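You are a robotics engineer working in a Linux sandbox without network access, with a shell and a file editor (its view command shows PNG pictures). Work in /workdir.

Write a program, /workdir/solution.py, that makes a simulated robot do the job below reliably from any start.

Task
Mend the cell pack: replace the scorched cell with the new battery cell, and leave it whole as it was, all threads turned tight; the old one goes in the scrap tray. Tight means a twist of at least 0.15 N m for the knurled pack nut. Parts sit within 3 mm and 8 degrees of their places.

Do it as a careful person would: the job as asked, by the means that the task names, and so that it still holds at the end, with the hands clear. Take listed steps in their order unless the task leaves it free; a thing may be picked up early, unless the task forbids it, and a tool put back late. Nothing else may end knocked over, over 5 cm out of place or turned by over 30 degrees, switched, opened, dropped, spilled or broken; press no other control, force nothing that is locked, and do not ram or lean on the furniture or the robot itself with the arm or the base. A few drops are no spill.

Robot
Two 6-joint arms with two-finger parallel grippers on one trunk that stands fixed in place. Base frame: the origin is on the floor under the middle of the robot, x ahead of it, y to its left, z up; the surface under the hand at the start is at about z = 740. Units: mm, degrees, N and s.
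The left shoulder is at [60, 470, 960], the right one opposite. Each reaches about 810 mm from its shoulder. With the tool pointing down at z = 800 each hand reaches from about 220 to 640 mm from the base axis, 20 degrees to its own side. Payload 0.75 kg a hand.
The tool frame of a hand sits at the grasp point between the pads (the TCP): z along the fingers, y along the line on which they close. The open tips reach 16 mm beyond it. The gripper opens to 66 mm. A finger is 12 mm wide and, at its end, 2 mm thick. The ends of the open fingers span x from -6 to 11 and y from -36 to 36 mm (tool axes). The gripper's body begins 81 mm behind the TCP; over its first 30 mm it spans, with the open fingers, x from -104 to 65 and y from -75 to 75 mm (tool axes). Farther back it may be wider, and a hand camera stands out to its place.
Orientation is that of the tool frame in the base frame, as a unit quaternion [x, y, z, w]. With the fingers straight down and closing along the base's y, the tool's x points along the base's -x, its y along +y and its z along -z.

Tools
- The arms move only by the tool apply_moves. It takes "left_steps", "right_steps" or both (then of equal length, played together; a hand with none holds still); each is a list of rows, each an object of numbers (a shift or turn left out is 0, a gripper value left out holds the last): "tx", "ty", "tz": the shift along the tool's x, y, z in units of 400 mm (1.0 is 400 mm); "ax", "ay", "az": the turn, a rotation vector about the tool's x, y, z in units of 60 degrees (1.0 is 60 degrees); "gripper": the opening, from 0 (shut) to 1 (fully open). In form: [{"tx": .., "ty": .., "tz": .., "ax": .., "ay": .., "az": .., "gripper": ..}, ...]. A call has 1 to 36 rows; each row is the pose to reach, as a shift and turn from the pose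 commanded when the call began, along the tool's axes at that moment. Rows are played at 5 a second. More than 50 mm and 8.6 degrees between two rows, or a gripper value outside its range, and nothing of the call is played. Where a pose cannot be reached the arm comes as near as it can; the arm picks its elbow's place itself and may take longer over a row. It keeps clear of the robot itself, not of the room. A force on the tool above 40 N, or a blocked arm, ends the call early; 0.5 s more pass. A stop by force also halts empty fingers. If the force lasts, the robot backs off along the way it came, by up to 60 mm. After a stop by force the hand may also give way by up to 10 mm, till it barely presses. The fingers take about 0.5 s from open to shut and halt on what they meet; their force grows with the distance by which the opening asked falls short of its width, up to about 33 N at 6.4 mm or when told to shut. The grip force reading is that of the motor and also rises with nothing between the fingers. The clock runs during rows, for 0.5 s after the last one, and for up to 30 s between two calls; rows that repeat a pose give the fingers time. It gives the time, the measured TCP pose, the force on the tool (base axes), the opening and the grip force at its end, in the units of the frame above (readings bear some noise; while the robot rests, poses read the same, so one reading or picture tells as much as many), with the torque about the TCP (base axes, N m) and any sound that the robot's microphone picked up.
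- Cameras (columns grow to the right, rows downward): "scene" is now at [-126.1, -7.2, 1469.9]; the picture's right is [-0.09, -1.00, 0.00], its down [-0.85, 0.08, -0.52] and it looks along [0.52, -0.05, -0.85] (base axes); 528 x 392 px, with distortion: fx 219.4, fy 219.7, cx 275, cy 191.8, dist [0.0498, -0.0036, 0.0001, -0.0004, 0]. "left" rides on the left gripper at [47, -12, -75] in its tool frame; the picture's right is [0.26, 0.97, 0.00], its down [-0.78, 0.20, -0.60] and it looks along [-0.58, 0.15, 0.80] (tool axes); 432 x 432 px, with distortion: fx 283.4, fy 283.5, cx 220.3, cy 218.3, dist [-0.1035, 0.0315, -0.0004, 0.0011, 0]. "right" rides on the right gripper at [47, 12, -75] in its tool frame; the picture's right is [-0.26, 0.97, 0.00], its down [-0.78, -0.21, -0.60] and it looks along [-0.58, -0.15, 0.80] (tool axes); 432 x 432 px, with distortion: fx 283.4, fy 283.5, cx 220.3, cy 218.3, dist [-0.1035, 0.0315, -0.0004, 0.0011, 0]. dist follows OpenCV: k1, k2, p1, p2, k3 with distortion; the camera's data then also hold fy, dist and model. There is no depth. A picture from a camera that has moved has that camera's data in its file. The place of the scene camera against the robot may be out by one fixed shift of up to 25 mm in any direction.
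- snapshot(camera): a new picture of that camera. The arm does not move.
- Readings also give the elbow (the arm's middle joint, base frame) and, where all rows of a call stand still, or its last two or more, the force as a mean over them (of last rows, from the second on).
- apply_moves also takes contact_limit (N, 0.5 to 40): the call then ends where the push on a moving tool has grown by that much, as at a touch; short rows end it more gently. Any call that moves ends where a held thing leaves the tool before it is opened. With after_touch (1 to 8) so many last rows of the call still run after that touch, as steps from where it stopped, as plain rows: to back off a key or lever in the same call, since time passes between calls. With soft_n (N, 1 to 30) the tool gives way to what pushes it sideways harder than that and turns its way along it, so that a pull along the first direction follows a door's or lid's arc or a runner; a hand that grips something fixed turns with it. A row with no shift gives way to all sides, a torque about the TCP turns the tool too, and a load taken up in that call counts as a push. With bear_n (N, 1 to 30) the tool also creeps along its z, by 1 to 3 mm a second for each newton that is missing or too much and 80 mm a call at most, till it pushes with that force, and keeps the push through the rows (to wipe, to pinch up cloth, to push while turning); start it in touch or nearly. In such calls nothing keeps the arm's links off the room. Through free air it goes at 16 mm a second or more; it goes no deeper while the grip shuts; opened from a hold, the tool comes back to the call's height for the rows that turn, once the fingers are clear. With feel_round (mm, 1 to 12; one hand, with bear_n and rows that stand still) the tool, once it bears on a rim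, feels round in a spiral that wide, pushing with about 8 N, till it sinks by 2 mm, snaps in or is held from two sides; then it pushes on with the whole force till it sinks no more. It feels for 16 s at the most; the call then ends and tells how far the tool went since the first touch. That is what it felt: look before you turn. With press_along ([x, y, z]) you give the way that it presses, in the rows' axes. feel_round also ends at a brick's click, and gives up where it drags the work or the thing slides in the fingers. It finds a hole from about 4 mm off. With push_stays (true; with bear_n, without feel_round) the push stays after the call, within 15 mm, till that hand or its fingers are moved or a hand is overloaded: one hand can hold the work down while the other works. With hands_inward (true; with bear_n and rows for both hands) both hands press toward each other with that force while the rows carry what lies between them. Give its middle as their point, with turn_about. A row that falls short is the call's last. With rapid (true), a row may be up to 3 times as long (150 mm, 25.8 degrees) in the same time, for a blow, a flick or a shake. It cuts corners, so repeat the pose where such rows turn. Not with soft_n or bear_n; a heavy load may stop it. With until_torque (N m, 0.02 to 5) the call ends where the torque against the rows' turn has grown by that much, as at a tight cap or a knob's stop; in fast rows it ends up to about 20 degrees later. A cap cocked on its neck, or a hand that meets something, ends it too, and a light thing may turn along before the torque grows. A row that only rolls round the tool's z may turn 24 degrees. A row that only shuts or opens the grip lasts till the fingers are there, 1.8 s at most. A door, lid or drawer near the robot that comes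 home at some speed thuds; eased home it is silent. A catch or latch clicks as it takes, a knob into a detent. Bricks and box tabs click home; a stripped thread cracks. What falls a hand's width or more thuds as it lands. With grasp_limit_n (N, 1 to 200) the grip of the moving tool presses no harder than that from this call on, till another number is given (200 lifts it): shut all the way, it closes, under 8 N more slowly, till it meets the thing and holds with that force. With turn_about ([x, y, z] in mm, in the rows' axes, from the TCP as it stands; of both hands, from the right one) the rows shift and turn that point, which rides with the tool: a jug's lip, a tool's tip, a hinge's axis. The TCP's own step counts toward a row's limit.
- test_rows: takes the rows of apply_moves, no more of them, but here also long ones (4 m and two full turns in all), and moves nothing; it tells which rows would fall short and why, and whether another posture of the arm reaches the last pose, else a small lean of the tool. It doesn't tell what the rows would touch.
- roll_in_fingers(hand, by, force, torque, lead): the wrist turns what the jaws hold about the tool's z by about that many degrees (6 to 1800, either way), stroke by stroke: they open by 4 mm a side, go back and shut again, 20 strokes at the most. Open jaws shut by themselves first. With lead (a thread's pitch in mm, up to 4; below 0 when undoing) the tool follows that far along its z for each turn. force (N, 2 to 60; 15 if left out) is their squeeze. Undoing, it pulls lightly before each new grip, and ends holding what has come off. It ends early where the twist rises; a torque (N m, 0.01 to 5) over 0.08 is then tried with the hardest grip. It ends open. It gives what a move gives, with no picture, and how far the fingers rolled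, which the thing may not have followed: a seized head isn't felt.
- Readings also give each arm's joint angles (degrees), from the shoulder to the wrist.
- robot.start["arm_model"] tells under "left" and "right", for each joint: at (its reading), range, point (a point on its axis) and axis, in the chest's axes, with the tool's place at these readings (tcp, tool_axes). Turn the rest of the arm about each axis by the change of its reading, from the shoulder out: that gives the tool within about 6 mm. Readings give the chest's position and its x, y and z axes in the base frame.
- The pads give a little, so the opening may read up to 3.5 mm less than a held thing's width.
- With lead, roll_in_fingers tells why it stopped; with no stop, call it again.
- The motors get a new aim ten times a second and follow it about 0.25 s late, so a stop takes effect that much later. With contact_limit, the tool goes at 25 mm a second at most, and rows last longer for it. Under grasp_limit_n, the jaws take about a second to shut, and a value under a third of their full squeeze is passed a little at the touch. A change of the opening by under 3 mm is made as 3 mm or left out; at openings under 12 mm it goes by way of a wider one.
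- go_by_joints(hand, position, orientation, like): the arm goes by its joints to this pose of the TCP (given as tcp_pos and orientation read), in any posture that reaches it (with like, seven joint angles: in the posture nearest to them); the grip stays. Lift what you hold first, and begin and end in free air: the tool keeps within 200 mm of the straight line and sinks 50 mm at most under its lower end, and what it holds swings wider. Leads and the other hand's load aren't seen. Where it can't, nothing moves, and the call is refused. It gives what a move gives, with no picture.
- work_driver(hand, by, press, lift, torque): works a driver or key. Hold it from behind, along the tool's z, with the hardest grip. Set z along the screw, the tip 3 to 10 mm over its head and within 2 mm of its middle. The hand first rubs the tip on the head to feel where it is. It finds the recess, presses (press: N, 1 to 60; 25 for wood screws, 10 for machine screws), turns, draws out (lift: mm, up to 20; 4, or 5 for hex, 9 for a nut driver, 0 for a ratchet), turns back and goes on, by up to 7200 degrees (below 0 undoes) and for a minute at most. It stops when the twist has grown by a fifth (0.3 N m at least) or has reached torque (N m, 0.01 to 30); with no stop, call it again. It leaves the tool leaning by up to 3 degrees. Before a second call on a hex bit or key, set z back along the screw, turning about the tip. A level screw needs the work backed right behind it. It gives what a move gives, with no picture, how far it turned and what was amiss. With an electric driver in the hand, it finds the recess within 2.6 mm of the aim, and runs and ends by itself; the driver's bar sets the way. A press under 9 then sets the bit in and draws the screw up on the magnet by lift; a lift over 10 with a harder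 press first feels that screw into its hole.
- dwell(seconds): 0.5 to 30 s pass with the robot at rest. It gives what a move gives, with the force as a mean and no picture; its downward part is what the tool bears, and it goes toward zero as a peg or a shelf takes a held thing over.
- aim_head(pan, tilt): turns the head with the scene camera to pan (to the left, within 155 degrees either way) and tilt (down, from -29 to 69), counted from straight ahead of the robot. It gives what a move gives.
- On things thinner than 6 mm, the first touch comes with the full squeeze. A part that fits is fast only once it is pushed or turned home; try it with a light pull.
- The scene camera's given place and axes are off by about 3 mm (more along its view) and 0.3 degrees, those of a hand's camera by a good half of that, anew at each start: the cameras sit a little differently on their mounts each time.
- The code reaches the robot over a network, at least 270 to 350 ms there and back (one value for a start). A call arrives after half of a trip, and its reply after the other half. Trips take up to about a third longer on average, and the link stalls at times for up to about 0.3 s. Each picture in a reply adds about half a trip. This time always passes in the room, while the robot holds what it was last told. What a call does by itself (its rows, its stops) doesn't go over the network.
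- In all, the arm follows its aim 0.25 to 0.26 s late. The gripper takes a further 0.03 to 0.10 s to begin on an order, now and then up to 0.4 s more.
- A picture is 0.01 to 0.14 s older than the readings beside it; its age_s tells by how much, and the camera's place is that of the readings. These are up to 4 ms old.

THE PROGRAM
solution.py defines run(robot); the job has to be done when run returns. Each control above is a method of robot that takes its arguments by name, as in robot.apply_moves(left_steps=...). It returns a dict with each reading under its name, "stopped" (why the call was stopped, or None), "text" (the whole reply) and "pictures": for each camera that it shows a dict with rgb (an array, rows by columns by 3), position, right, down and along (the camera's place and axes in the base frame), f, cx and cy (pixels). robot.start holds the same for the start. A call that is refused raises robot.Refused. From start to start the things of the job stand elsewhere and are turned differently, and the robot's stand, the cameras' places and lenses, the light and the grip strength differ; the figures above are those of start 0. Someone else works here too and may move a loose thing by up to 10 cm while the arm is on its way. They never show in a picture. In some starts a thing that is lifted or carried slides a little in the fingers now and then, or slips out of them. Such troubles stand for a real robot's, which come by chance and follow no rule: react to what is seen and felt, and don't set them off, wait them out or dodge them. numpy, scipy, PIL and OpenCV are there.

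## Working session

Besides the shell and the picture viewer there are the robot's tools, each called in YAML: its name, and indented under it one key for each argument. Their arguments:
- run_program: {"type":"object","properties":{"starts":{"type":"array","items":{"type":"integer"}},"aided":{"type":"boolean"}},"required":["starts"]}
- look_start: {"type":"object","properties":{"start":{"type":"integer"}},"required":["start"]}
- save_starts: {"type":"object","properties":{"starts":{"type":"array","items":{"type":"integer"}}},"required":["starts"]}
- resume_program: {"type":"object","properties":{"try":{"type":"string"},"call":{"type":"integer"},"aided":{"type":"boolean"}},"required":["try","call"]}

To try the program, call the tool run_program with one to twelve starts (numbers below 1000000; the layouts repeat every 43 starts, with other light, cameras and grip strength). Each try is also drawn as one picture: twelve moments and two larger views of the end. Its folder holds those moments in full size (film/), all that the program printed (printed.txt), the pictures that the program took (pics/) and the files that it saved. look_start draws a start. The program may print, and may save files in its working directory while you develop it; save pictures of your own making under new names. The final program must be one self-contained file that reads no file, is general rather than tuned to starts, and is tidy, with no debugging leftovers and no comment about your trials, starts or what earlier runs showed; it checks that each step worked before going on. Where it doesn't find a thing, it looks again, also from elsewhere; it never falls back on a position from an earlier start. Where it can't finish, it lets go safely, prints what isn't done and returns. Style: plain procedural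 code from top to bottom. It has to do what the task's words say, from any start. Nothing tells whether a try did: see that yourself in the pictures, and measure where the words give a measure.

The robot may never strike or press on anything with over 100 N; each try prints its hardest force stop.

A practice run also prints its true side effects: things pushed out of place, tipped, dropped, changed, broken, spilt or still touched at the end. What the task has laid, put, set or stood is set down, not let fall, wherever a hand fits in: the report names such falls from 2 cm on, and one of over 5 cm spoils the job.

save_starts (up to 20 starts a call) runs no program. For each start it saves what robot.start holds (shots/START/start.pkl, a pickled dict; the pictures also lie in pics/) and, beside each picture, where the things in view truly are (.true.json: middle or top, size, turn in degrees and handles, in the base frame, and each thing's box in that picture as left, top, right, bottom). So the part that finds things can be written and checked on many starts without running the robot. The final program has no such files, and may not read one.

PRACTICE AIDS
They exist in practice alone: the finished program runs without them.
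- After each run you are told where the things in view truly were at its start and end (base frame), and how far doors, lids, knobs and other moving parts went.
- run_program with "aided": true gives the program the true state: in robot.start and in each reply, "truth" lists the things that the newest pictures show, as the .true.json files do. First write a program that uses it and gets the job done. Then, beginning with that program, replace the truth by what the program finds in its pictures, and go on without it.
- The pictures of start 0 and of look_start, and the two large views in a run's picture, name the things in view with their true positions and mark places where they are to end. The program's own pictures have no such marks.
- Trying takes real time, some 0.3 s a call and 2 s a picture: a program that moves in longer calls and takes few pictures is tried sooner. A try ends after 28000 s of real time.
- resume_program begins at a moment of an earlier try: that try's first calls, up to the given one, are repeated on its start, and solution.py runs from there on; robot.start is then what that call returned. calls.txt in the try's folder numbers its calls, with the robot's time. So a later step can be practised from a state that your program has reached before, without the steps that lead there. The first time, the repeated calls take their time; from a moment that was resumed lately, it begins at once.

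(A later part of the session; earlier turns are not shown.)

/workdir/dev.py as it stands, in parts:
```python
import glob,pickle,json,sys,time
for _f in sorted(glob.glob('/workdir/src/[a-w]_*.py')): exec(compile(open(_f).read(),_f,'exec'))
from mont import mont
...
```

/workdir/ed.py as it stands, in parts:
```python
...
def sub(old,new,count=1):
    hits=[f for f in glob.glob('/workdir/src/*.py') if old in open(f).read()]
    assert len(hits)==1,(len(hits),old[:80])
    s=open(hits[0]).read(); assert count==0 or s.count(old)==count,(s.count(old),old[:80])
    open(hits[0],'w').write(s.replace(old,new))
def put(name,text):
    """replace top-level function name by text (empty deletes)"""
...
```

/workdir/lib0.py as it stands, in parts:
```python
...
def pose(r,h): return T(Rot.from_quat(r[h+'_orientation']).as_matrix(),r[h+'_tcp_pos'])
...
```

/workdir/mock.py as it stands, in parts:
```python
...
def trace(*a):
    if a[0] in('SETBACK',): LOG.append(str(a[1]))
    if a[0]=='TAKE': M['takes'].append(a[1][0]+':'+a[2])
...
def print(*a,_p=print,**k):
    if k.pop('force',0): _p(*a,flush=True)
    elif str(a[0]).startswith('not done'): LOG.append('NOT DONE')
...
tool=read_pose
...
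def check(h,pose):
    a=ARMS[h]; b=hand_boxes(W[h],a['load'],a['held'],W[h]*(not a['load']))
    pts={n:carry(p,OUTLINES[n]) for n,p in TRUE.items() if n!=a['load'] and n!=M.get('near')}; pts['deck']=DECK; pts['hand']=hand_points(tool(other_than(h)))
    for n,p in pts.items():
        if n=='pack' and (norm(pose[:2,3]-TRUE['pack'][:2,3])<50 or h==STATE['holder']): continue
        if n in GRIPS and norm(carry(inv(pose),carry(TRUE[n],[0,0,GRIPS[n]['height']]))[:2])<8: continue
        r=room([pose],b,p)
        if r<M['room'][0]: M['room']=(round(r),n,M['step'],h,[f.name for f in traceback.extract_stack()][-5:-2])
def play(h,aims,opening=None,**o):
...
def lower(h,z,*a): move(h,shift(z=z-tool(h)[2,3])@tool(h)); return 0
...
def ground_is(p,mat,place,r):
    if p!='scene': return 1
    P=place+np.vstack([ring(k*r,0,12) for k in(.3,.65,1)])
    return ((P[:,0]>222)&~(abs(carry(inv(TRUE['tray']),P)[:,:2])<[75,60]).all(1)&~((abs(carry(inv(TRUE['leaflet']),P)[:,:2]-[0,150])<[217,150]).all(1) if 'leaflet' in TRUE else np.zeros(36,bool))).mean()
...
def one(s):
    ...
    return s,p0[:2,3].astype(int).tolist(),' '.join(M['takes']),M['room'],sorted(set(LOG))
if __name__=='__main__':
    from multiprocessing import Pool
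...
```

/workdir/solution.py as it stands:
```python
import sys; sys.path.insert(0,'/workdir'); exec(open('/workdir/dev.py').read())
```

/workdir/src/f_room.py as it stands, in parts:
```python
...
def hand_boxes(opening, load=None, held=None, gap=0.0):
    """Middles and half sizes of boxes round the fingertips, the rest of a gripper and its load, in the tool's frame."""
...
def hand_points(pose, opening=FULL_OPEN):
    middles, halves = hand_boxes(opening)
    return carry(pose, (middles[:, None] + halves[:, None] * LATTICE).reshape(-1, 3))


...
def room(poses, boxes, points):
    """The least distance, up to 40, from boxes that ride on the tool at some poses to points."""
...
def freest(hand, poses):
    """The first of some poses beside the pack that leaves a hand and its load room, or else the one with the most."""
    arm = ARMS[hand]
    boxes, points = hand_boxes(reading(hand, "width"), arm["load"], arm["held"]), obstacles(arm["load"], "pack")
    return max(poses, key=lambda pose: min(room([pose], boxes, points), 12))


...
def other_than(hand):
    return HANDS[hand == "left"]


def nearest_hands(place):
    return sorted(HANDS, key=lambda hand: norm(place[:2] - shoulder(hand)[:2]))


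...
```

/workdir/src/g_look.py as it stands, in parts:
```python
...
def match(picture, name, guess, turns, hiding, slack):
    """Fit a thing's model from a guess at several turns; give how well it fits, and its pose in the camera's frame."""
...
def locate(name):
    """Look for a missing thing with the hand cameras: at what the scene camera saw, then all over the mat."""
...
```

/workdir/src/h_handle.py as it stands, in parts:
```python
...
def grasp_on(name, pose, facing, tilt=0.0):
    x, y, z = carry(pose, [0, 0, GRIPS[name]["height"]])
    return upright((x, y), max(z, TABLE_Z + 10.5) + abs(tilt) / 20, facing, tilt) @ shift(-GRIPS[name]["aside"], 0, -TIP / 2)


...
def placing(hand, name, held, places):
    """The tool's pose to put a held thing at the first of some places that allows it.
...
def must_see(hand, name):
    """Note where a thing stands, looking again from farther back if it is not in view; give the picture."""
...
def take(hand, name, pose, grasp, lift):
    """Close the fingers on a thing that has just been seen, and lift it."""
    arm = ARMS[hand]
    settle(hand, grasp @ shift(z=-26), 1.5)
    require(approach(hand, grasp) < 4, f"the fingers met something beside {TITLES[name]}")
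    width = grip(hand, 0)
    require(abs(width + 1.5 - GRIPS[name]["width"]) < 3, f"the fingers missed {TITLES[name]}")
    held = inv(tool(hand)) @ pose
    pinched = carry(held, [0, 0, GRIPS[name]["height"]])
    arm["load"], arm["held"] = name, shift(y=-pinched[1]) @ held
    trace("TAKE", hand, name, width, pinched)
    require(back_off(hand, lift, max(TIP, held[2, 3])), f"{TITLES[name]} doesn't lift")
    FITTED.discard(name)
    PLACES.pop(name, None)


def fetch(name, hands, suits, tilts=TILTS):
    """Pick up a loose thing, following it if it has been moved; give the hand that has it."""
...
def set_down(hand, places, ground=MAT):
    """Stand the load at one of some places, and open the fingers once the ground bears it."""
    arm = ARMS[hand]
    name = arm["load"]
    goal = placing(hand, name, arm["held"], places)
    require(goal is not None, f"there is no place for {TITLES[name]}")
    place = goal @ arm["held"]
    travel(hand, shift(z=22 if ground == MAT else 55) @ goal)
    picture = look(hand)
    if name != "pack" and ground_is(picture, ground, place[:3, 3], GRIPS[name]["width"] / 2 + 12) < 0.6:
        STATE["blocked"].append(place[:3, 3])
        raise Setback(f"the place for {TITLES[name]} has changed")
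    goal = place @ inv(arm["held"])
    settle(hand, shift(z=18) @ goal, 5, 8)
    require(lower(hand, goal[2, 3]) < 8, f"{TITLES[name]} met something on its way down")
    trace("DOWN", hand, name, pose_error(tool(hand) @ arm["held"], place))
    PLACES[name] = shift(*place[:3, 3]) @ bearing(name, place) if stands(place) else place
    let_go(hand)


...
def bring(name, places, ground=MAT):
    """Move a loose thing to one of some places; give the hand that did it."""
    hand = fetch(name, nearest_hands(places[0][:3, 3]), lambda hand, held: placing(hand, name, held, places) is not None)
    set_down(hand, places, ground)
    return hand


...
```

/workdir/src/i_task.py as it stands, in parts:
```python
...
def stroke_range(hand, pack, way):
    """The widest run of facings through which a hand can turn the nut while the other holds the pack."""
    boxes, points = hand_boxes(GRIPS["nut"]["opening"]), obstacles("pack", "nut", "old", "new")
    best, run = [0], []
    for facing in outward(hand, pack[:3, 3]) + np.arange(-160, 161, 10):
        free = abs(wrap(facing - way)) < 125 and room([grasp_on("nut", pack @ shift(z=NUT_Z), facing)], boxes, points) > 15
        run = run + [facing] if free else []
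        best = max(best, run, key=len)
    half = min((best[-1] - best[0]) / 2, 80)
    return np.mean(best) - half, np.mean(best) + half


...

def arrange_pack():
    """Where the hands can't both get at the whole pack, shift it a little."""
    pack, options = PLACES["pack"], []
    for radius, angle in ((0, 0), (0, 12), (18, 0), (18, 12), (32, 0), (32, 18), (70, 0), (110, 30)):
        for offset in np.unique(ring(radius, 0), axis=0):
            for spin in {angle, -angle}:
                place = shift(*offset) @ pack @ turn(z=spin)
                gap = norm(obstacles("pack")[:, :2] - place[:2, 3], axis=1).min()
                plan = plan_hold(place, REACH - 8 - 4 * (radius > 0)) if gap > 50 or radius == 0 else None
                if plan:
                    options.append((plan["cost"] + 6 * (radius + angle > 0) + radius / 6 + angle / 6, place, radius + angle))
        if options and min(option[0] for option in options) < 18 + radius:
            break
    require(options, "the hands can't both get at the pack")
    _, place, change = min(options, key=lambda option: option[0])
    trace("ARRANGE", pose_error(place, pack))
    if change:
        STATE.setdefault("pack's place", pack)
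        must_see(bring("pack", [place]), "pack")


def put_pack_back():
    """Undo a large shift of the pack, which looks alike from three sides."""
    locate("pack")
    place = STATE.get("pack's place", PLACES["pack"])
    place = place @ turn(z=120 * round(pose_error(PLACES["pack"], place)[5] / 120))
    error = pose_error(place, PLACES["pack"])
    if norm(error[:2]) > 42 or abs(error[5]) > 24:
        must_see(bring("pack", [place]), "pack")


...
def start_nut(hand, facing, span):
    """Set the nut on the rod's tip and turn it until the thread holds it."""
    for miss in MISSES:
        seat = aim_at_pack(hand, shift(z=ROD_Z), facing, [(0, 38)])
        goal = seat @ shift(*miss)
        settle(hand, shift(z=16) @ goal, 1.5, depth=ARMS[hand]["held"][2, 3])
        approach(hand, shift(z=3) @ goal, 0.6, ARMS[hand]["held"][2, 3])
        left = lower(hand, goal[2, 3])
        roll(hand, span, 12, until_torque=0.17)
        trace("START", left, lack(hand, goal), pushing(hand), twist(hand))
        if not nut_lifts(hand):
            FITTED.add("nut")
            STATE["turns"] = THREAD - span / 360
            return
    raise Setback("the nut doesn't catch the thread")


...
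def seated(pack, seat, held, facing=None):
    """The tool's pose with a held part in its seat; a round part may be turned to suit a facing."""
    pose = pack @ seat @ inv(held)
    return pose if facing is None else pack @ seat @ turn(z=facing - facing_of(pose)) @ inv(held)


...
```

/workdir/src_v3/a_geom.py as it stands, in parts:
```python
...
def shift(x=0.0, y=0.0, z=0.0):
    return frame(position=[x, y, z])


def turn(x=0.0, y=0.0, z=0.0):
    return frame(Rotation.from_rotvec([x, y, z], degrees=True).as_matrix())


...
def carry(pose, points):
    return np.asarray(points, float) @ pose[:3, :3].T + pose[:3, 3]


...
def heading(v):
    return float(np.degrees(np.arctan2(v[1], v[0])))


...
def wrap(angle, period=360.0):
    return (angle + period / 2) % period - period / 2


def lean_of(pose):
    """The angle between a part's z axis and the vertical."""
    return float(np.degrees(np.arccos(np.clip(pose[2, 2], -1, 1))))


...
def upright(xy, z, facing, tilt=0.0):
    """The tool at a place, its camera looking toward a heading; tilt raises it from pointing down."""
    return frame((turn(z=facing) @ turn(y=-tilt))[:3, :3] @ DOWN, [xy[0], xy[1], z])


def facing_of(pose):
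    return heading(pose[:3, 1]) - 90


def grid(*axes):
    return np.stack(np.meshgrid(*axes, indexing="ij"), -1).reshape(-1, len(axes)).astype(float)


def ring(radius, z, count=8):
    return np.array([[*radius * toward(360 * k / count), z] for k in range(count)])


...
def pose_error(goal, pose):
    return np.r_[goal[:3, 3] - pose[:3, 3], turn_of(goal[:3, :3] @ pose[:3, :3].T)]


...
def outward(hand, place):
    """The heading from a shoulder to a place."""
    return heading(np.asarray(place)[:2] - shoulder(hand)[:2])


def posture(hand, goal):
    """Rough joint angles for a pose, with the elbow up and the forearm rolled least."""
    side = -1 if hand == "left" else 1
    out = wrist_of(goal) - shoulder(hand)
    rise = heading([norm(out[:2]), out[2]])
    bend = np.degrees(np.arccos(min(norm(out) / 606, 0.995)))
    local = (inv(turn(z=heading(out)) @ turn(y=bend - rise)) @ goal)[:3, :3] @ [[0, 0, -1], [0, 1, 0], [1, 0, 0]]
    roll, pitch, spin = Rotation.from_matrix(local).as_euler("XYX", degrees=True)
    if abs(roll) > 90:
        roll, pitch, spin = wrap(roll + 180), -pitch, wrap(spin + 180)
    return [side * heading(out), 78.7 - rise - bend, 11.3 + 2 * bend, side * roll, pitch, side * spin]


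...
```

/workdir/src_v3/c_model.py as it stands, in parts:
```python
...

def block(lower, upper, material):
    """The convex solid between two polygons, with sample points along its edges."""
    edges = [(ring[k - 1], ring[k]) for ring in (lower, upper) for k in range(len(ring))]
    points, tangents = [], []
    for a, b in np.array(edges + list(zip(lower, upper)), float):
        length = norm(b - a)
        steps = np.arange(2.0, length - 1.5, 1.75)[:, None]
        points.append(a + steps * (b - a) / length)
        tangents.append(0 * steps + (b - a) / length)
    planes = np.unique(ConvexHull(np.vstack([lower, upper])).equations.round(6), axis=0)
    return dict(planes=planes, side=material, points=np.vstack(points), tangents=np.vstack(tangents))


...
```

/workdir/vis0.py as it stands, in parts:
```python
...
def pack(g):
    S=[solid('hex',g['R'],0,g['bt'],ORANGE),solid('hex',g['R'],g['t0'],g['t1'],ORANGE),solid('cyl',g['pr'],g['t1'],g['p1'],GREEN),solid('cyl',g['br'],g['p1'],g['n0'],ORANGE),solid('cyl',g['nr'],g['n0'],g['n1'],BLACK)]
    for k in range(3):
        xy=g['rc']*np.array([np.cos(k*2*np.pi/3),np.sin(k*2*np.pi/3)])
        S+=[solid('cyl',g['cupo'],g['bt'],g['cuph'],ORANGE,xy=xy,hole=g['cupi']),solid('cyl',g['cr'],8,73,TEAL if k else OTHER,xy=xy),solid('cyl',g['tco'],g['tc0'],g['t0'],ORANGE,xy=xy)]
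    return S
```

```bash
cd /workdir && sed -n 301,600p src/i_task.py
```

```text
    """Lower the load into its seat, whose mouth is entry above it; where it sticks, lift it and aim again."""
    arm = ARMS[hand]
    name = arm["load"]
    for miss in MISSES:
        aim_at_pack(hand, seat, facing, standoffs)
        goal = aim_at_pack(hand, seat, facing, [(0, entry + 18)]) @ shift(*miss)
        depth = arm["held"][2, 3]
        settle(hand, shift(z=entry + 15) @ goal, 1.5, 4, depth)
        approach(hand, shift(z=entry + 2.5) @ goal, 0.8, depth)
        left = lower(hand, goal[2, 3], 3.5)
        trace("INSERT", name, miss, left, lack(hand, goal, depth))
        if left < 3.5:
            FITTED.add(name)
            let_go(hand)
            return
        back_off(hand, entry + 4 - left, depth)
    raise Setback(f"{TITLES[name]} doesn't go into its place")


def have_ready(name, hands, avoid=DECK):
    """See to it that one of some hands can take a loose thing from straight above."""
    locate(name)
    if not stands(PLACES[name]):
        stand_up(name)
    if not plan_grasp(name, hands, lambda *_: True, [0], avoid)[0]:
        stage(name, hands[0])


def cell_facing(hand):
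    """The facing from which the fingers fit beside the scorched cell's place, with its cup in view."""
    radial = outward(hand, PLACES["pack"][:3, 3])
    return radial + np.clip(wrap(heading(PLACES["pack"][:3, 0]) + 180 - radial), -160, 160)


def working_hands():
    locate("pack")
    hands = above_pack(PLACES["pack"]) or above_pack(PLACES["pack"], REACH + 4)
    require(hands, "no hand reaches the pack from above")
    return hands


def take_off_top():
    if "top" not in FITTED:
        return
    hand = working_hands()[0]
    facings = heading(PLACES["pack"][:3, 0]) + np.arange(30, 390, 60)
    planned = PLACES["pack"]
    grasp = roomiest(hand, [grasp_on("pack", planned, f) for f in facings], hand_boxes(FULL_OPEN), obstacles("pack"))
    require(grasp is not None, "no hand can get at the pack's top")
    make_way(hand)
    travel(hand, grasp @ shift(z=-55), FULL_OPEN)
    must_see(hand, "pack")
    require(norm(pose_error(PLACES["pack"], planned)) < 15, "the pack is not where it was")
    STATE["top's heading"] = heading(PLACES["pack"][:3, 0])
    take(hand, "top", PLACES["pack"] @ shift(z=TOP_Z), PLACES["pack"] @ inv(planned) @ grasp, ROD_Z - TOP_Z)
    move(hand, within_reach(hand, shift(z=20) @ tool(hand)))
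    park(hand)


def tray_places():
    """Places on the tray's floor, out of the holding hand's way and the middle first."""
    points = sorted(grid(range(-40, 41, 20), [-24, 0, 24], [4]), key=norm)
    places = [PLACES["tray"] @ shift(*point) for point in points]
    return [p for p in places if norm(STATE["reserved"] - carry(p, [0, 0, CELL_H]), axis=1).min() > 50]


def inspect_pack(hand):
    """Look at the pack from above and note which parts are in it.

    The frame of the open pack is turned so that its first cup is the one without a sound cell.
    """
    require(view(hand, carry(PLACES["pack"], [0, 0, TOP_Z]), 75), "no hand can get a view of the pack")
    picture = look(hand)
    if "top" in STATE["fallen"] and ground_is(picture, GREEN, carry(PLACES["pack"], [0, 0, TOP_Z + 15]), 22) > 0.3:
        FITTED.add("top")
    if not sight(hand, "pack", picture):
        picture = must_see(hand, "pack")
    pack = PLACES["pack"]
    if "top" in FITTED:
        seen = {"nut": ground_is(picture, GREY, carry(pack, [0, 0, ROD_Z + 10]), 10) > 0.6}
        trace("nut seen", ground_is(picture, GREY, carry(pack, [0, 0, ROD_Z + 10]), 10))
    else:
        sound = [white_end(picture, pack @ shift(*cup, FLOOR_Z)) for cup in CUPS]
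        require(sum(sound) >= 2, "the pack lacks a sound cell")
        pack = PLACES["pack"] = pack @ turn(z=120 * np.argmin(sound))
        dark = ground_is(picture, GREY, carry(pack, [*CUPS[0], FLOOR_Z + CELL_H - 1.5]), 7)
        trace("old seen", dark)
        seen = {"new": all(sound), "old": dark > 0.75 and not all(sound)}
    for name, there in seen.items():
        if there:
            FITTED.add(name)
            PLACES.pop(name, None)
        elif name in FITTED:
            FITTED.discard(name)
            STATE["fallen"].add(name)
    STATE["fallen"] -= FITTED


def take_out_old():
    if "old" not in FITTED:
        return
    have_ready("new", working_hands())
    hand = min(working_hands(), key=lambda hand: norm(PLACES["tray"][:3, 3] - shoulder(hand)))
    inspect_pack(hand)
    require("old" in FITTED, "the scorched cell is not in the pack")
    planned, seat = PLACES["pack"], shift(*CUPS[0], FLOOR_Z)
    travel(hand, grasp_on("old", planned @ seat, cell_facing(hand)) @ shift(z=-58), GRIPS["old"]["opening"])
    must_see(hand, "pack")
    require(norm(pose_error(PLACES["pack"], planned)) < 15, "the pack is not where it was")
    cell = PLACES["pack"] @ seat
    take(hand, "old", cell, grasp_on("old", cell, cell_facing(hand)), RIM_Z - FLOOR_Z + 10)
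    move(hand, within_reach(hand, freest(hand, [tool(hand) @ shift(x, 0, -15) for x in (35, 22, 10)])), step=15)
    if placing(hand, "old", ARMS[hand]["held"], tray_places()) is None:
        park(hand, shoulder(other_than(hand)))
    else:
        set_down(hand, tray_places(), RED)
        check_scrapped(hand)


def in_tray(name):
    return (abs(middle_of(name, inv(PLACES["tray"]) @ PLACES[name])[:2]) < [66, 51]).all()


def check_scrapped(hand):
    """See that the scorched cell is in the tray, or else that it has not toppled out of it."""
    if sight(hand, "old"):
        require(in_tray("old"), "the scorched cell is beside the tray")
    else:
        STATE["missed at"] = PLACES.pop("old")[:2, 3]
        go_home(hand)
        survey()
        beside = [place for place in strays() if norm(place - PLACES["tray"][:3, 3]) < 170]
        require(not beside, "the scorched cell has fallen out of the tray")
    STATE["scrapped"] = True


def put_in_new():
    if "new" in FITTED:
        return
    hands, seat = working_hands(), shift(*CUPS[0], FLOOR_Z)
    have_ready("new", hands)
    hand = fetch("new", hands, lambda *_: True, [0])
    insert(hand, seat, cell_facing(hand), [(45, 45), (45, 80), (30, 45), (45, 110)], RIM_Z - FLOOR_Z)
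    inspect_pack(hand)
    require("new" in FITTED, "the pack doesn't show three plus ends")


def top_gap(hand):
    """How far the top sits above its seat, at its highest corner."""
    picture = look(hand)
    seen = recognise(picture, "pack")
    require(seen is not None, "the pack's top is not to be made out")
    pose = picture["pose"] @ seen
    trace("GAP", pose[2, 3] - TABLE_Z, lean_of(pose))
    return pose[2, 3] - TABLE_Z + 30 * np.radians(lean_of(pose))


def put_on_top():
    hands = working_hands()
    if "top" not in FITTED:
        seat = shift(z=TOP_Z) @ turn(z=120 * round((STATE["top's heading"] - heading(PLACES["pack"][:3, 0])) / 120))
        have_ready("top", hands)
        boxes, points = hand_boxes(FULL_OPEN), obstacles("pack", "top")
        hands = [fetch("top", hands, lambda hand, held: roomiest(
            hand, [seated(PLACES["pack"], seat, held)], boxes, points) is not None, [0])]
        insert(hands[0], seat, None, [(-35, 52), (-35, 80), (0, 60)], ROD_Z - TOP_Z)
    else:
        inspect_pack(hands[0])
    if top_gap(hands[0]) > 4:
        take_off_top()
        raise Setback("the top didn't sit down on the cells")


def scrap_old():
    if STATE["scrapped"]:
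        return
    examine("old")
    if not in_tray("old"):
        STATE["reserved"] = DECK
        hands, places = nearest_hands(PLACES["tray"][:3, 3]), tray_places()
        if not plan_grasp("old", hands, lambda hand, held: placing(hand, "old", held, places) is not None, TILTS)[0]:
            stage("old", hands[0])
        check_scrapped(bring("old", places, RED))


# ---------------------------------------------------------------- the job

def get_bearings():
    """Find the things with the scene camera, and calibrate both arms on the pack."""
    for hand in HANDS:
        go_home(hand)
    PLACES.pop("pack", None)
    survey()
    for pan in (0, 35, -35):
        if not {"pack", "tray"} <= set(PLACES):
            call("aim_head", pan=pan, tilt=58)
            survey()
    require({"pack", "tray"} <= set(PLACES), "the pack or the tray is not to be seen")
    scene_pack = PLACES["pack"]
    for hand in HANDS:
        calibrate_arm(hand)
    stayed = [spot for spot in spots(overview(), "pack") if norm(spot[:2, 3] - scene_pack[:2, 3]) < 6]
    require(stayed, "the pack was moved during the calibration")
    join_frames(scene_pack)
    survey()


def clear_hands():
    """Set down what is held, let go of the pack, and bring both hands home."""
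    for hand in HANDS:
        if hand != STATE["holder"] and norm(lack(hand, home(hand))) > 40:
            if ARMS[hand]["load"] in FITTED or not ARMS[hand]["load"]:
                grip(hand, max(reading(hand, "width") + 12, 33))
            back_off(hand, 25)
            if ARMS[hand]["load"]:
                park(hand)
            go_home(hand)
    release_pack()


def begin(robot):
    start = robot.start
    for store in (STATE, PLACES, FITTED):
        store.clear()
    FITTED.update(("old", "top", "nut"))
    STATE.update({"robot": robot, "reply": start, "chest": shift(*start["chest position"]), "holder": None,
                  "scene shift": np.zeros(2), "reserved": DECK, "blocked": [], "scrapped": False, "turns": 0,
                  "fallen": set(), "missed at": np.array([350.0, 0.0])})
    for hand in HANDS:
        ARMS[hand] = dict(model=start["arm_model"][hand], offsets=np.zeros(6), mount=MOUNTS[hand],
                          bias=np.zeros(3), seen=None, load=None, held=None)
        ARMS[hand]["aim"] = read_pose(hand)
        calibrate_mount(hand, classify(start["pictures"][hand]))


STEPS = [(get_bearings, "find the things"), (take_off_nut, "take the nut off"), (take_off_top, "take the top off"),
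         (take_out_old, "take the scorched cell out"), (put_in_new, "put the new cell in"),
         (put_on_top, "put the top back"), (put_on_nut, "screw the nut tight"),
         (scrap_old, "put the scorched cell in the scrap tray"), (put_pack_back, "put the pack back"),
         (clear_hands, "bring the hands clear")]


def take_stock():
    """After a setback, look over the table and into the pack, and find what has fallen."""
    survey()
    inspect_pack(working_hands()[0])
    if "old" in STATE["fallen"]:
        STATE["fallen"].discard("old")
        locate("old")
    for name in sorted(STATE["fallen"]):
        stand_up(name)


def persist(step, tries=7):
    """Do a step; after a setback, empty the hands, take stock and begin it again."""
    for attempt in range(tries):
        try:
            if attempt:
                clear_hands()
            if attempt and step not in (get_bearings, clear_hands):
                take_stock()
            step()
            return True
        except (Setback, STATE["robot"].Refused) as trouble:
            print(trouble)
            trace("SETBACK", trouble)
    return False


def run(robot):
    begin(robot)
    for done, (step, _) in enumerate(STEPS):
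        trace_step(done)
        if not persist(step):
            persist(clear_hands, 2)
            print("not done:", "; ".join(words for _, words in STEPS[done:]))
            return
    print("the pack is mended")
```

```bash
cd /workdir && python3 - <<'E'
s=open('mock.py').read()
s=s.replace("        r=room([pose],b,p)\n","        r=room([pose],b if not(n=='hand' and a['load']=='nut') else hand_boxes(W[h]),p)\n")
open('mock.py','w').write(s)
E
time python3 mock.py "list(range(0,400))" | cut -c1-260 | tail -40
```

```text
361 [368, -48] r:top r:new r:old r:new r:top r:nut (-4, 'hand', 6, 'right', ['put_on_nut', 'start_nut', 'roll']) []
362 [354, 62] l:new l:top l:old l:new l:top l:nut r:old (-4, 'hand', 6, 'left', ['put_on_nut', 'start_nut', 'roll']) []
363 [324, 41] l:top r:old l:new l:top r:nut (-4, 'hand', 6, 'right', ['put_on_nut', 'start_nut', 'roll']) []
364 [423, -62] r:top r:old r:new r:top r:nut (-4, 'hand', 6, 'right', ['put_on_nut', 'start_nut', 'roll']) []
365 [293, 266] l:pack l:top l:old l:new l:top l:nut l:old (-4, 'hand', 6, 'left', ['put_on_nut', 'start_nut', 'roll']) []
366 [327, 39] l:top r:old r:new l:top r:nut (-4, 'hand', 6, 'right', ['put_on_nut', 'start_nut', 'roll']) []
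367 [359, 39] l:top l:old l:new l:top l:nut r:old (-4, 'hand', 6, 'left', ['put_on_nut', 'start_nut', 'roll']) []
368 [369, 99] l:top l:old l:new l:top l:nut l:old (-4, 'hand', 6, 'left', ['put_on_nut', 'start_nut', 'roll']) []
369 [249, 123] l:pack l:top l:old l:new l:top l:nut (-4, 'hand', 6, 'left', ['put_on_nut', 'start_nut', 'roll']) []
370 [412, -85] r:top r:old r:new r:top r:nut (-4, 'hand', 6, 'right', ['put_on_nut', 'start_nut', 'roll']) []
371 [259, -16] r:pack r:top r:old r:new r:top l:nut r:old (-4, 'hand', 6, 'left', ['put_on_nut', 'start_nut', 'roll']) []
372 [321, 231] l:top l:old l:new l:top l:nut l:old (-4, 'hand', 6, 'left', ['put_on_nut', 'start_nut', 'roll']) []
373 [408, -30] l:new r:top r:old r:new r:top r:nut (-4, 'hand', 6, 'right', ['put_on_nut', 'start_nut', 'roll']) []
374 [275, -54] r:top l:old l:new r:top r:nut (-4, 'hand', 6, 'right', ['put_on_nut', 'start_nut', 'roll']) []
375 [396, -110] r:new r:top r:old r:new r:top r:nut (-4, 'hand', 6, 'right', ['put_on_nut', 'start_nut', 'roll']) []
376 [420, 123] l:new l:top l:old l:new l:top l:nut l:old r:old (-4, 'hand', 6, 'left', ['put_on_nut', 'start_nut', 'roll']) []
377 [399, 80] r:new l:top l:old l:new l:top l:nut r:old (-4, 'hand', 6, 'left', ['put_on_nut', 'start_nut', 'roll']) []
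378 [284, 127] l:pack l:top r:new l:old l:new l:top l:nut l:old (-4, 'hand', 6, 'left', ['put_on_nut', 'start_nut', 'roll']) []
379 [409, 53] l:pack l:new l:top l:old l:new l:top l:nut r:old (-4, 'hand', 6, 'left', ['put_on_nut', 'start_nut', 'roll']) []
380 [314, 32] l:top r:old l:new l:top r:nut (-4, 'hand', 6, 'right', ['put_on_nut', 'start_nut', 'roll']) []
381 [313, -59] r:top r:old r:new r:top r:nut (-4, 'hand', 6, 'right', ['put_on_nut', 'start_nut', 'roll']) []
382 [435, 80] l:pack l:new l:top l:old l:new l:top l:nut l:old (-4, 'hand', 6, 'left', ['put_on_nut', 'start_nut', 'roll']) []
383 [413, -34] r:top r:old r:new r:top r:nut (-4, 'hand', 6, 'right', ['put_on_nut', 'start_nut', 'roll']) []
384 [341, -72] r:pack r:top l:new r:old r:new r:top r:nut (-4, 'hand', 6, 'right', ['put_on_nut', 'start_nut', 'roll']) []
385 [442, 51] l:top l:old l:new l:top l:nut r:old (-4, 'hand', 6, 'left', ['put_on_nut', 'start_nut', 'roll']) []
386 [326, 48] l:top l:old l:new l:top l:nut r:old (-4, 'hand', 6, 'left', ['put_on_nut', 'start_nut', 'roll']) []
387 [403, -46] r:top l:new r:old r:new r:top r:nut (-4, 'hand', 6, 'right', ['put_on_nut', 'start_nut', 'roll']) []
388 [485, 56] l:pack l:new l:top l:old l:new l:top l:nut r:old (-4, 'hand', 6, 'left', ['put_on_nut', 'start_nut', 'roll']) []
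389 [245, 73] l:new l:top r:old l:new l:top r:nut (-4, 'hand', 6, 'right', ['put_on_nut', 'start_nut', 'roll']) []
390 [426, 97] l:new l:top l:old l:new l:top l:nut r:old (-4, 'hand', 6, 'left', ['put_on_nut', 'start_nut', 'roll']) []
391 [247, 53] l:new l:top l:old l:new l:top r:nut (-4, 'hand', 6, 'right', ['put_on_nut', 'start_nut', 'roll']) []
392 [371, 12] l:top r:old r:new l:top r:nut (-4, 'hand', 6, 'right', ['put_on_nut', 'start_nut', 'roll']) []
393 [338, 15] l:top r:old l:new l:top r:nut (-4, 'hand', 6, 'right', ['put_on_nut', 'start_nut', 'roll']) []
394 [386, 44] r:new l:top l:old l:new l:top l:nut r:old (-4, 'hand', 6, 'left', ['put_on_nut', 'start_nut', 'roll']) []
395 [346, 82] l:top l:old l:new l:top l:nut r:old (-4, 'hand', 6, 'left', ['put_on_nut', 'start_nut', 'roll']) []
396 [442, 82] r:new l:top l:old l:new l:top l:nut r:old (-4, 'hand', 6, 'left', ['put_on_nut', 'start_nut', 'roll']) []
397 [443, 83] l:top l:old l:new l:top l:nut r:old (-4, 'hand', 6, 'left', ['put_on_nut', 'start_nut', 'roll']) []
398 [411, 44] l:top l:old l:new l:top l:nut r:old (-4, 'hand', 6, 'left', ['put_on_nut', 'start_nut', 'roll']) []
399 [308, 112] l:top l:old l:new l:top l:nut l:old (-4, 'hand', 6, 'left', ['put_on_nut', 'start_nut', 'roll']) []
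failed 0 of 400 takes 6.18
real	3m23.659s
user	6m40.289s
sys	0m3.177s
```

```bash
cd /workdir && python3 - <<'E'
s=open('mock.py').read()
s=s.replace("pts['hand']=hand_points(tool(other_than(h)))","mm,hh=hand_boxes(60,gap=56); pts['hand']=carry(tool(other_than(h)),(mm[:,None]+hh[:,None]*LATTICE).reshape(-1,3))")
s=s.replace("else hand_boxes(W[h]),p)","else hand_boxes(26),p)")
open('mock.py','w').write(s)
E
time python3 mock.py "list(range(0,240))" | cut -c1-220 | tail -30
```

```text
8 [381, 106] l:pack l:top l:new l:old l:new l:top l:nut l:old (-4, 'deck', 3, 'left', ['set_down', 'travel', 'move']) []
18 [287, 95] l:top r:new l:old l:new l:top l:nut l:old (-2, 'tray', 6, 'right', ['persist', 'put_on_nut', 'hold_pack']) []
45 [319, 265] l:pack l:top l:old l:new l:top l:nut l:old (-2, 'tray', 6, 'right', ['persist', 'put_on_nut', 'hold_pack']) []
48 [409, 109] l:top l:old l:new l:top l:nut l:old (-3, 'tray', 1, 'right', ['persist', 'take_off_nut', 'hold_pack']) []
99 [416, 27] l:top l:old l:new l:top l:nut r:old (-3, 'tray', 1, 'right', ['persist', 'take_off_nut', 'hold_pack']) []
125 [323, 242] l:pack l:top l:old l:new l:top l:nut (-3, 'tray', 1, 'right', ['persist', 'take_off_nut', 'hold_pack']) []
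165 [293, 276] l:pack l:top l:old l:new l:top l:nut l:old (-2, 'tray', 1, 'right', ['persist', 'take_off_nut', 'hold_pack']) []
194 [398, 35] r:new l:top l:old l:new l:top l:nut r:old (0, 'pack', 1, 'right', ['set_down', 'travel', 'move']) []
failed 0 of 240 takes 6.166666666666667
real	2m7.791s
user	4m10.520s
sys	0m2.036s
```

```bash
cd /workdir && cat > m8.py <<'E'
import sys
src=open('/workdir/mock.py').read().replace("if __name__=='__main__':","if 0:")
exec(src)
_t=travel
def travel(h,goal,opening=None):
    b=M['room'][0]; s=tool(h)
    _t(h,goal,opening)
    if M['room'][0]<b and M['room'][0]<3: print(h,ARMS[h]['load'],s[:3,3],round(facing_of(s)),round(lean_of(s)),'->',goal[:3,3],round(facing_of(goal)),round(lean_of(goal)),M['room'],force=1)
_c=check
def check(h,pose):
    b=M['room'][0]; _c(h,pose)
    if M['room'][0]<b and M['room'][0]<3: print('   at',pose[:3,3],round(facing_of(pose)),round(lean_of(pose)),M['room'][:2],force=1)
for s in eval(sys.argv[1]): print(one(s),force=1)
E
python3 m8.py "[8,194,1305,1395]" | cut -c1-240
```

```text
   at [394.21 118.59 844.5 ] 12 180 (2, 'hand')
   at [205.83  62.   830.62] -180 150 (-3, 'deck')
   at [205.83  62.   887.66] -180 150 (-4, 'deck')
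left new [205.83  62.   811.61] -180 150 -> [261.72  19.37 826.68] -200 150 (-4, 'deck', 3, 'left', ['travel', 'move', 'play'])
(8, [381, 106], 'l:pack l:top l:new l:old l:new l:top l:nut l:old', (-4, 'deck', 3, 'left', ['travel', 'move', 'play']), [])
   at [433.65 -25.92 869.14] -240 150 (0, 'pack')
right new [433.65 -25.92 811.61] -240 150 -> [319.68 138.19 826.68] 80 150 (0, 'pack', 1, 'right', ['travel', 'move', 'play'])
(194, [398, 35], 'r:new l:top l:old l:new l:top l:nut r:old', (0, 'pack', 1, 'right', ['travel', 'move', 'play']), [])
   at [433.23  66.99 844.5 ] -23 180 (2, 'hand')
   at [262.35  80.86 803.  ] 20 180 (0, 'top')
   at [270.41  51.37 766.33] -250 135 (-9, 'old')
(1305, [432, 67], 'l:top <top@2 [267  60]> l:old l:new r:top l:top l:nut r:old', (-9, 'old', 5, 'right', ['take', 'back_off', 'play']), ["the pack's top is not where it was"])
   at [246.88  37.85 838.26] 89 102 (1, 'deck')
   at [247.07  50.35 831.26] 89 102 (-6, 'deck')
(1395, [308, 112], 'l:top <pack@3 [247  82]> l:old l:new l:top l:nut r:old', (-6, 'deck', 6, 'right', ['release_pack', 'back_off', 'play']), ['the pack is not where it was'])
```

```bash
cd /workdir && cat ed.py && cat g.sh w.sh && python3 -c "import pyflakes" ; python3 -c "import pycodestyle"; python3 --version; ls runs | tail -5
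```

```text
import glob
def sub(old,new,count=1):
    hits=[f for f in glob.glob('/workdir/src/*.py') if old in open(f).read()]
    assert len(hits)==1,(len(hits),old[:80])
    s=open(hits[0]).read(); assert count==0 or s.count(old)==count,(s.count(old),old[:80])
    open(hits[0],'w').write(s.replace(old,new))
def put(name,text):
    """replace top-level function name by text (empty deletes)"""
    import re
    hits=[f for f in glob.glob('/workdir/src/*.py') if re.search(r'^def %s\('%name,open(f).read(),re.M)]
    assert len(hits)==1,(hits,name)
    s=open(hits[0]).read()
    m=re.search(r'^def %s\(.*?(?=^\S(?<!\))|\Z)'%name,s[:],re.M|re.S)
    start=m.start(); rest=re.search(r'\n\n\n(?=\S)|\n*\Z',s[start:]); end=start+rest.end()
    open(hits[0],'w').write(s[:start]+(text.strip('\n')+'\n\n\n' if text.strip() else '')+s[end:])
#!/bin/bash
d=/workdir/runs/$1
echo "== $1"
grep -E "${2:-SETBACK|PLAN|ARRANGE|SIDE|TAKE|DOWN|INSERT|START|TIGHTEN|#}" $d/o.txt | grep -v "torque grew" | sed 's/  */ /g' | cut -c1-${3:-110}
#!/bin/bash
awk -v a=$2 -v b=$3 '$1>=a && $1<=b' /workdir/runs/$1/o.txt | grep -v -E "${4:-CHECKPOINT}" | sed -E 's/(steer.*\]) \[[^],]*\]$/\1/; s/  */ /g' | cut -c1-${5:-150}
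Python 3.13.15
044_start30
044_start32
044_start33
044_start34
044_start35Traceback (most recent call last):
  File "<string>", line 1, in <module>
    import pyflakes
ModuleNotFoundError: No module named 'pyflakes'
Traceback (most recent call last):
  File "<string>", line 1, in <module>
    import pycodestyle
ModuleNotFoundError: No module named 'pycodestyle'
```

```bash
cd /workdir && python3 - <<'E'
from ed import *
sub('''        STATE.setdefault("pack's place", pack)
        must_see(bring("pack", [place]), "pack")
''','''        shift_pack(place)
''')
put('put_pack_back','''
def put_pack_back():
    """Undo a large shift of the pack."""
    x, y, *_, angle = STATE["shifted"]
    if np.hypot(x, y) > 42 or abs(angle) > 24:
        locate("pack")
        shift_pack(shift(-x, -y) @ PLACES["pack"] @ turn(z=-angle))
''')
sub('''def arrange_pack():''','''def shift_pack(place):
    """Move the whole pack, and keep count of how far the hands have moved it."""
    hand = bring("pack", [place])
    STATE["shifted"] += pose_error(place, ARMS[hand]["taken from"])
    must_see(hand, "pack")


def arrange_pack():''')
sub('''    arm["load"], arm["held"] = name, shift(y=-pinched[1]) @ held
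''','''    arm["load"], arm["held"], arm["taken from"] = name, shift(y=-pinched[1]) @ held, pose
''')
sub('''"fallen": set(), "missed at": np.array([350.0, 0.0])})''','''"shifted": np.zeros(6), "fallen": set(), "missed at": np.array([350.0, 0.0])})''')
sub('''        except (Setback, STATE["robot"].Refused) as trouble:''','''        except (Setback, STATE["robot"].Refused, LookupError, ValueError) as trouble:''')
E
cat > build.py <<'E'
import glob,re,ast,sys
parts=[]
for f in sorted(glob.glob('/workdir/src/[a-w]_*.py')):
    lines=[l for l in open(f).read().split('\n') if not re.match(r'\s*trace(_if|_picture|_step)?\(',l)]
    parts.append('\n'.join(lines).strip('\n'))
s=re.sub(r'\n{4,}','\n\n\n','\n\n\n'.join(parts))+'\n'
t=ast.parse(s)
open('/workdir/final.py','w').write(s)
print('lines',s.count('\n'),'trace' in s)
for k,l in enumerate(s.split('\n')):
    if len(l)>120: print('LONG',k+1,len(l),l.strip()[:150])
loads={n.id for n in ast.walk(t) if isinstance(n,ast.Name) and isinstance(n.ctx,ast.Load)}
top=set()
for n in t.body:
    if isinstance(n,(ast.FunctionDef,ast.ClassDef)):
        if n.name in top: print('TWICE',n.name)
        top.add(n.name)
    elif isinstance(n,(ast.Import,ast.ImportFrom)): top|={(a.asname or a.name) for a in n.names}
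    elif isinstance(n,ast.Assign): top|={m.id for g in n.targets for m in ast.walk(g) if isinstance(m,ast.Name)}
print('unused',top-loads)
import builtins
for n in t.body:
    if isinstance(n,ast.FunctionDef):
        st={m.id for m in ast.walk(n) if isinstance(m,ast.Name) and isinstance(m.ctx,ast.Store)}|{m.arg for m in ast.walk(n) if isinstance(m,ast.arg)}|{m.name for m in ast.walk(n) if isinstance(m,ast.FunctionDef) and m is not n}|{m.name for m in ast.walk(n) if isinstance(m,ast.ExceptHandler)}
        ld={m.id for m in ast.walk(n) if isinstance(m,ast.Name) and isinstance(m.ctx,ast.Load)}
        if st-ld-{'_'}: print('unused in',n.name,st-ld-{'_'})
        if ld-st-top-set(dir(builtins)): print('UNDEFINED in',n.name,ld-st-top-set(dir(builtins)))
        if st&top: print('shadows in',n.name,st&top)
E
python3 build.py
```

```text
lines 1990 False
LONG 1106 124 mat = [p for p in grid([240, 400, 550], range(-375, 376, 150), last[2:]) if ground_is(STATE["scene"], MAT, p, 60) > 0.3]
LONG 1215 125 return upright((x, y), max(z, TABLE_Z + 10.5) + abs(tilt) / 20, facing, tilt) @ shift(-GRIPS[name]["aside"], 0, -TIP / 2)
LONG 1367 121 hand = fetch(name, nearest_hands(places[0][:3, 3]), lambda hand, held: placing(hand, name, held, places) is not None)
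LONG 1393 121 near = min(PLACES["new"], PLACES["new"] @ END_FOR_END, key=lambda cell: cell[:3, 2] @ picture["pose"][:3, 2])
LONG 1445 123 free = abs(wrap(facing - way)) < 125 and room([grasp_on("nut", pack @ shift(z=NUT_Z), facing)], boxes, points) > 15
LONG 1493 125 options.append((plan["cost"] + 6 * (radius + angle > 0) + radius / 6 + angle / 6, place, radius + angle))
LONG 1707 127 travel(hand, freest(hand, [seated(planned, seat, ARMS[hand]["held"], facing) @ shift(x, 0, -z) for x, z in standoffs]))
unused set()
shadows in posture {'roll'}
shadows in block {'lower', 'ring'}
shadows in stroke_range {'run'}
unused in start_nut {'left'}
```

```bash
cd /workdir && python3 - <<'E'
from ed import *
sub('''    mat = [p for p in grid([240, 400, 550], range(-375, 376, 150), last[2:]) if ground_is(STATE["scene"], MAT, p, 60) > 0.3]
''','''    table = grid([240, 400, 550], range(-375, 376, 150), last[2:])
    mat = [place for place in table if ground_is(STATE["scene"], MAT, place, 60) > 0.3]
''')
sub('''    return upright((x, y), max(z, TABLE_Z + 10.5) + abs(tilt) / 20, facing, tilt) @ shift(-GRIPS[name]["aside"], 0, -TIP / 2)
''','''    z = max(z, TABLE_Z + 10.5) + abs(tilt) / 20
    return upright((x, y), z, facing, tilt) @ shift(-GRIPS[name]["aside"], 0, -TIP / 2)
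''')
sub('''    hand = fetch(name, nearest_hands(places[0][:3, 3]), lambda hand, held: placing(hand, name, held, places) is not None)
''','''    hands = nearest_hands(places[0][:3, 3])
    hand = fetch(name, hands, lambda hand, held: placing(hand, name, held, places) is not None)
''')
sub('''            near = min(PLACES["new"], PLACES["new"] @ END_FOR_END, key=lambda cell: cell[:3, 2] @ picture["pose"][:3, 2])
''','''            along = picture["pose"][:3, 2]
            near = min(PLACES["new"], PLACES["new"] @ END_FOR_END, key=lambda cell: cell[:3, 2] @ along)
''')
sub('''    best, run = [0], []
    for facing in outward(hand, pack[:3, 3]) + np.arange(-160, 161, 10):
        free = abs(wrap(facing - way)) < 125 and room([grasp_on("nut", pack @ shift(z=NUT_Z), facing)], boxes, points) > 15
        run = run + [facing] if free else []
        best = max(best, run, key=len)
''','''    nut, best, streak = pack @ shift(z=NUT_Z), [0], []
    for facing in outward(hand, pack[:3, 3]) + np.arange(-160, 161, 10):
        free = abs(wrap(facing - way)) < 125 and room([grasp_on("nut", nut, facing)], boxes, points) > 15
        streak = streak + [facing] if free else []
        best = max(best, streak, key=len)
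''')
sub('''                    options.append((plan["cost"] + 6 * (radius + angle > 0) + radius / 6 + angle / 6, place, radius + angle))
''','''                    change = radius + angle
                    options.append((plan["cost"] + 6 * (change > 0) + change / 6, place, change))
''')
sub('''        travel(hand, freest(hand, [seated(planned, seat, ARMS[hand]["held"], facing) @ shift(x, 0, -z) for x, z in standoffs]))
''','''        goal = seated(planned, seat, ARMS[hand]["held"], facing)
        travel(hand, freest(hand, [goal @ shift(aside, 0, -above) for aside, above in standoffs]))
''')
sub('''    roll, pitch, spin = Rotation.from_matrix(local).as_euler("XYX", degrees=True)
    if abs(roll) > 90:
        roll, pitch, spin = wrap(roll + 180), -pitch, wrap(spin + 180)
    return [side * heading(out), 78.7 - rise - bend, 11.3 + 2 * bend, side * roll, pitch, side * spin]''','''    forearm, pitch, spin = Rotation.from_matrix(local).as_euler("XYX", degrees=True)
    if abs(forearm) > 90:
        forearm, pitch, spin = wrap(forearm + 180), -pitch, wrap(spin + 180)
    return [side * heading(out), 78.7 - rise - bend, 11.3 + 2 * bend, side * forearm, pitch, side * spin]''')
sub('''def block(lower, upper, material):''','''def block(foot, head, material):''')
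sub('''    edges = [(ring[k - 1], ring[k]) for ring in (lower, upper) for k in range(len(ring))]''','''    edges = [(face[k - 1], face[k]) for face in (foot, head) for k in range(len(face))]''')
sub('''list(zip(lower, upper)), float)''','''list(zip(foot, head)), float)''')
sub('''ConvexHull(np.vstack([lower, upper]))''','''ConvexHull(np.vstack([foot, head]))''')
sub('''        left = lower(hand, goal[2, 3])
        roll(hand, span, 12, until_torque=0.17)
        trace("START", left, lack''','''        lower(hand, goal[2, 3])
        roll(hand, span, 12, until_torque=0.17)
        trace("START", lack''')
E
python3 build.py && cp final.py solution.py && python3 mock.py "list(range(0,40))" | cut -c1-200 | tail -5
```

```text
lines 1996 False
unused {'run'}
8 [381, 106] l:pack l:top l:new l:old l:new l:top l:nut l:old (-4, 'deck', 3, 'left', ['set_down', 'travel', 'move']) []
18 [287, 95] l:top r:new l:old l:new l:top l:nut l:old (-2, 'tray', 6, 'right', ['persist', 'put_on_nut', 'hold_pack']) []
failed 0 of 40 takes 6.3
```

run_program:
  starts: [30,35]

```text
start 30: the program ran to its end; ended at 1199 s after 792 calls; force stops 0; side effects: none; picture: runs/045_start30/film.png
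truly, at the start (base frame, mm): cell pack base middle [410.0, 112.0, 787.0], turned -65.0 degrees; battery cell middle [422.0, 103.0, 780.0], turned -65.0 degrees; battery cell middle [411.0, 128.0, 780.0], turned -65.0 degrees; battery cell middle [363.0, 36.0, 772.0], turned 150.0 degrees; cell pack top middle [410.0, 112.0, 817.0], turned -65.0 degrees; knurled pack nut middle [410.0, 112.0, 834.0], turned -65.0 degrees; scorched cell middle [396.0, 106.0, 780.0], turned -65.0 degrees; scrap top [355.0, -261.0, 744.0], turned -89.0 degrees; scrap tray middle [355.0, -261.0, 757.0], turned -89.0 degrees; leaflet middle [704.0, -75.0, 873.0], turned -101.0 degrees
truly, at the end (base frame, mm): cell pack base middle [415.0, 122.0, 787.0], turned -68.0 degrees; battery cell middle [427.0, 113.0, 780.0], turned -66.0 degrees; battery cell middle [417.0, 137.0, 780.0], turned -70.0 degrees; battery cell middle [400.0, 116.0, 780.0], turned 156.0 degrees; cell pack top middle [415.0, 122.0, 817.0], turned -67.0 degrees; knurled pack nut middle [415.0, 122.0, 834.0], turned 61.0 degrees; scorched cell middle [364.0, -248.0, 776.0], turned -87.0 degrees; scrap top [355.0, -261.0, 744.0], turned -89.0 degrees; scrap tray middle [355.0, -261.0, 757.0], turned -89.0 degrees
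the nut slipped out of the fingers
the nut is not where it was
the nut bears a twist of 0.30 N m
the pack is mended

start 35: the program ran to its end; ended at 1035 s after 707 calls; force stops 0; side effects: none; picture: runs/045_start35/film.png
truly, at the start (base frame, mm): cell pack base middle [337.0, 99.0, 787.0], turned -112.0 degrees; battery cell middle [339.0, 83.0, 780.0], turned -112.0 degrees; battery cell middle [349.0, 108.0, 780.0], turned -112.0 degrees; battery cell middle [349.0, 195.0, 772.0], turned 17.0 degrees; cell pack top middle [337.0, 99.0, 817.0], turned -112.0 degrees; knurled pack nut middle [337.0, 99.0, 834.0], turned -112.0 degrees; scorched cell middle [322.0, 104.0, 780.0], turned -112.0 degrees; scrap top [502.0, -117.0, 744.0], turned -43.0 degrees; leaflet middle [503.0, 332.0, 873.0], turned -48.0 degrees; scrap tray middle [502.0, -117.0, 757.0], turned -43.0 degrees
truly, at the end (base frame, mm): cell pack base middle [337.0, 103.0, 787.0], turned -111.0 degrees; battery cell middle [349.0, 113.0, 780.0], turned -113.0 degrees; battery cell middle [323.0, 108.0, 780.0], turned 83.0 degrees; cell pack top middle [338.0, 103.0, 817.0], turned -109.0 degrees; knurled pack nut middle [337.0, 103.0, 834.0], turned 39.0 degrees; scorched cell middle [491.0, -124.0, 776.0], turned -112.0 degrees; scrap top [502.0, -117.0, 744.0], turned -43.0 degrees; leaflet middle [503.0, 332.0, 873.0], turned -48.0 degrees; scrap tray middle [502.0, -117.0, 757.0], turned -43.0 degrees
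no hand can get at the pack's top
the nut bears a twist of 0.33 N m
the pack is mended
```

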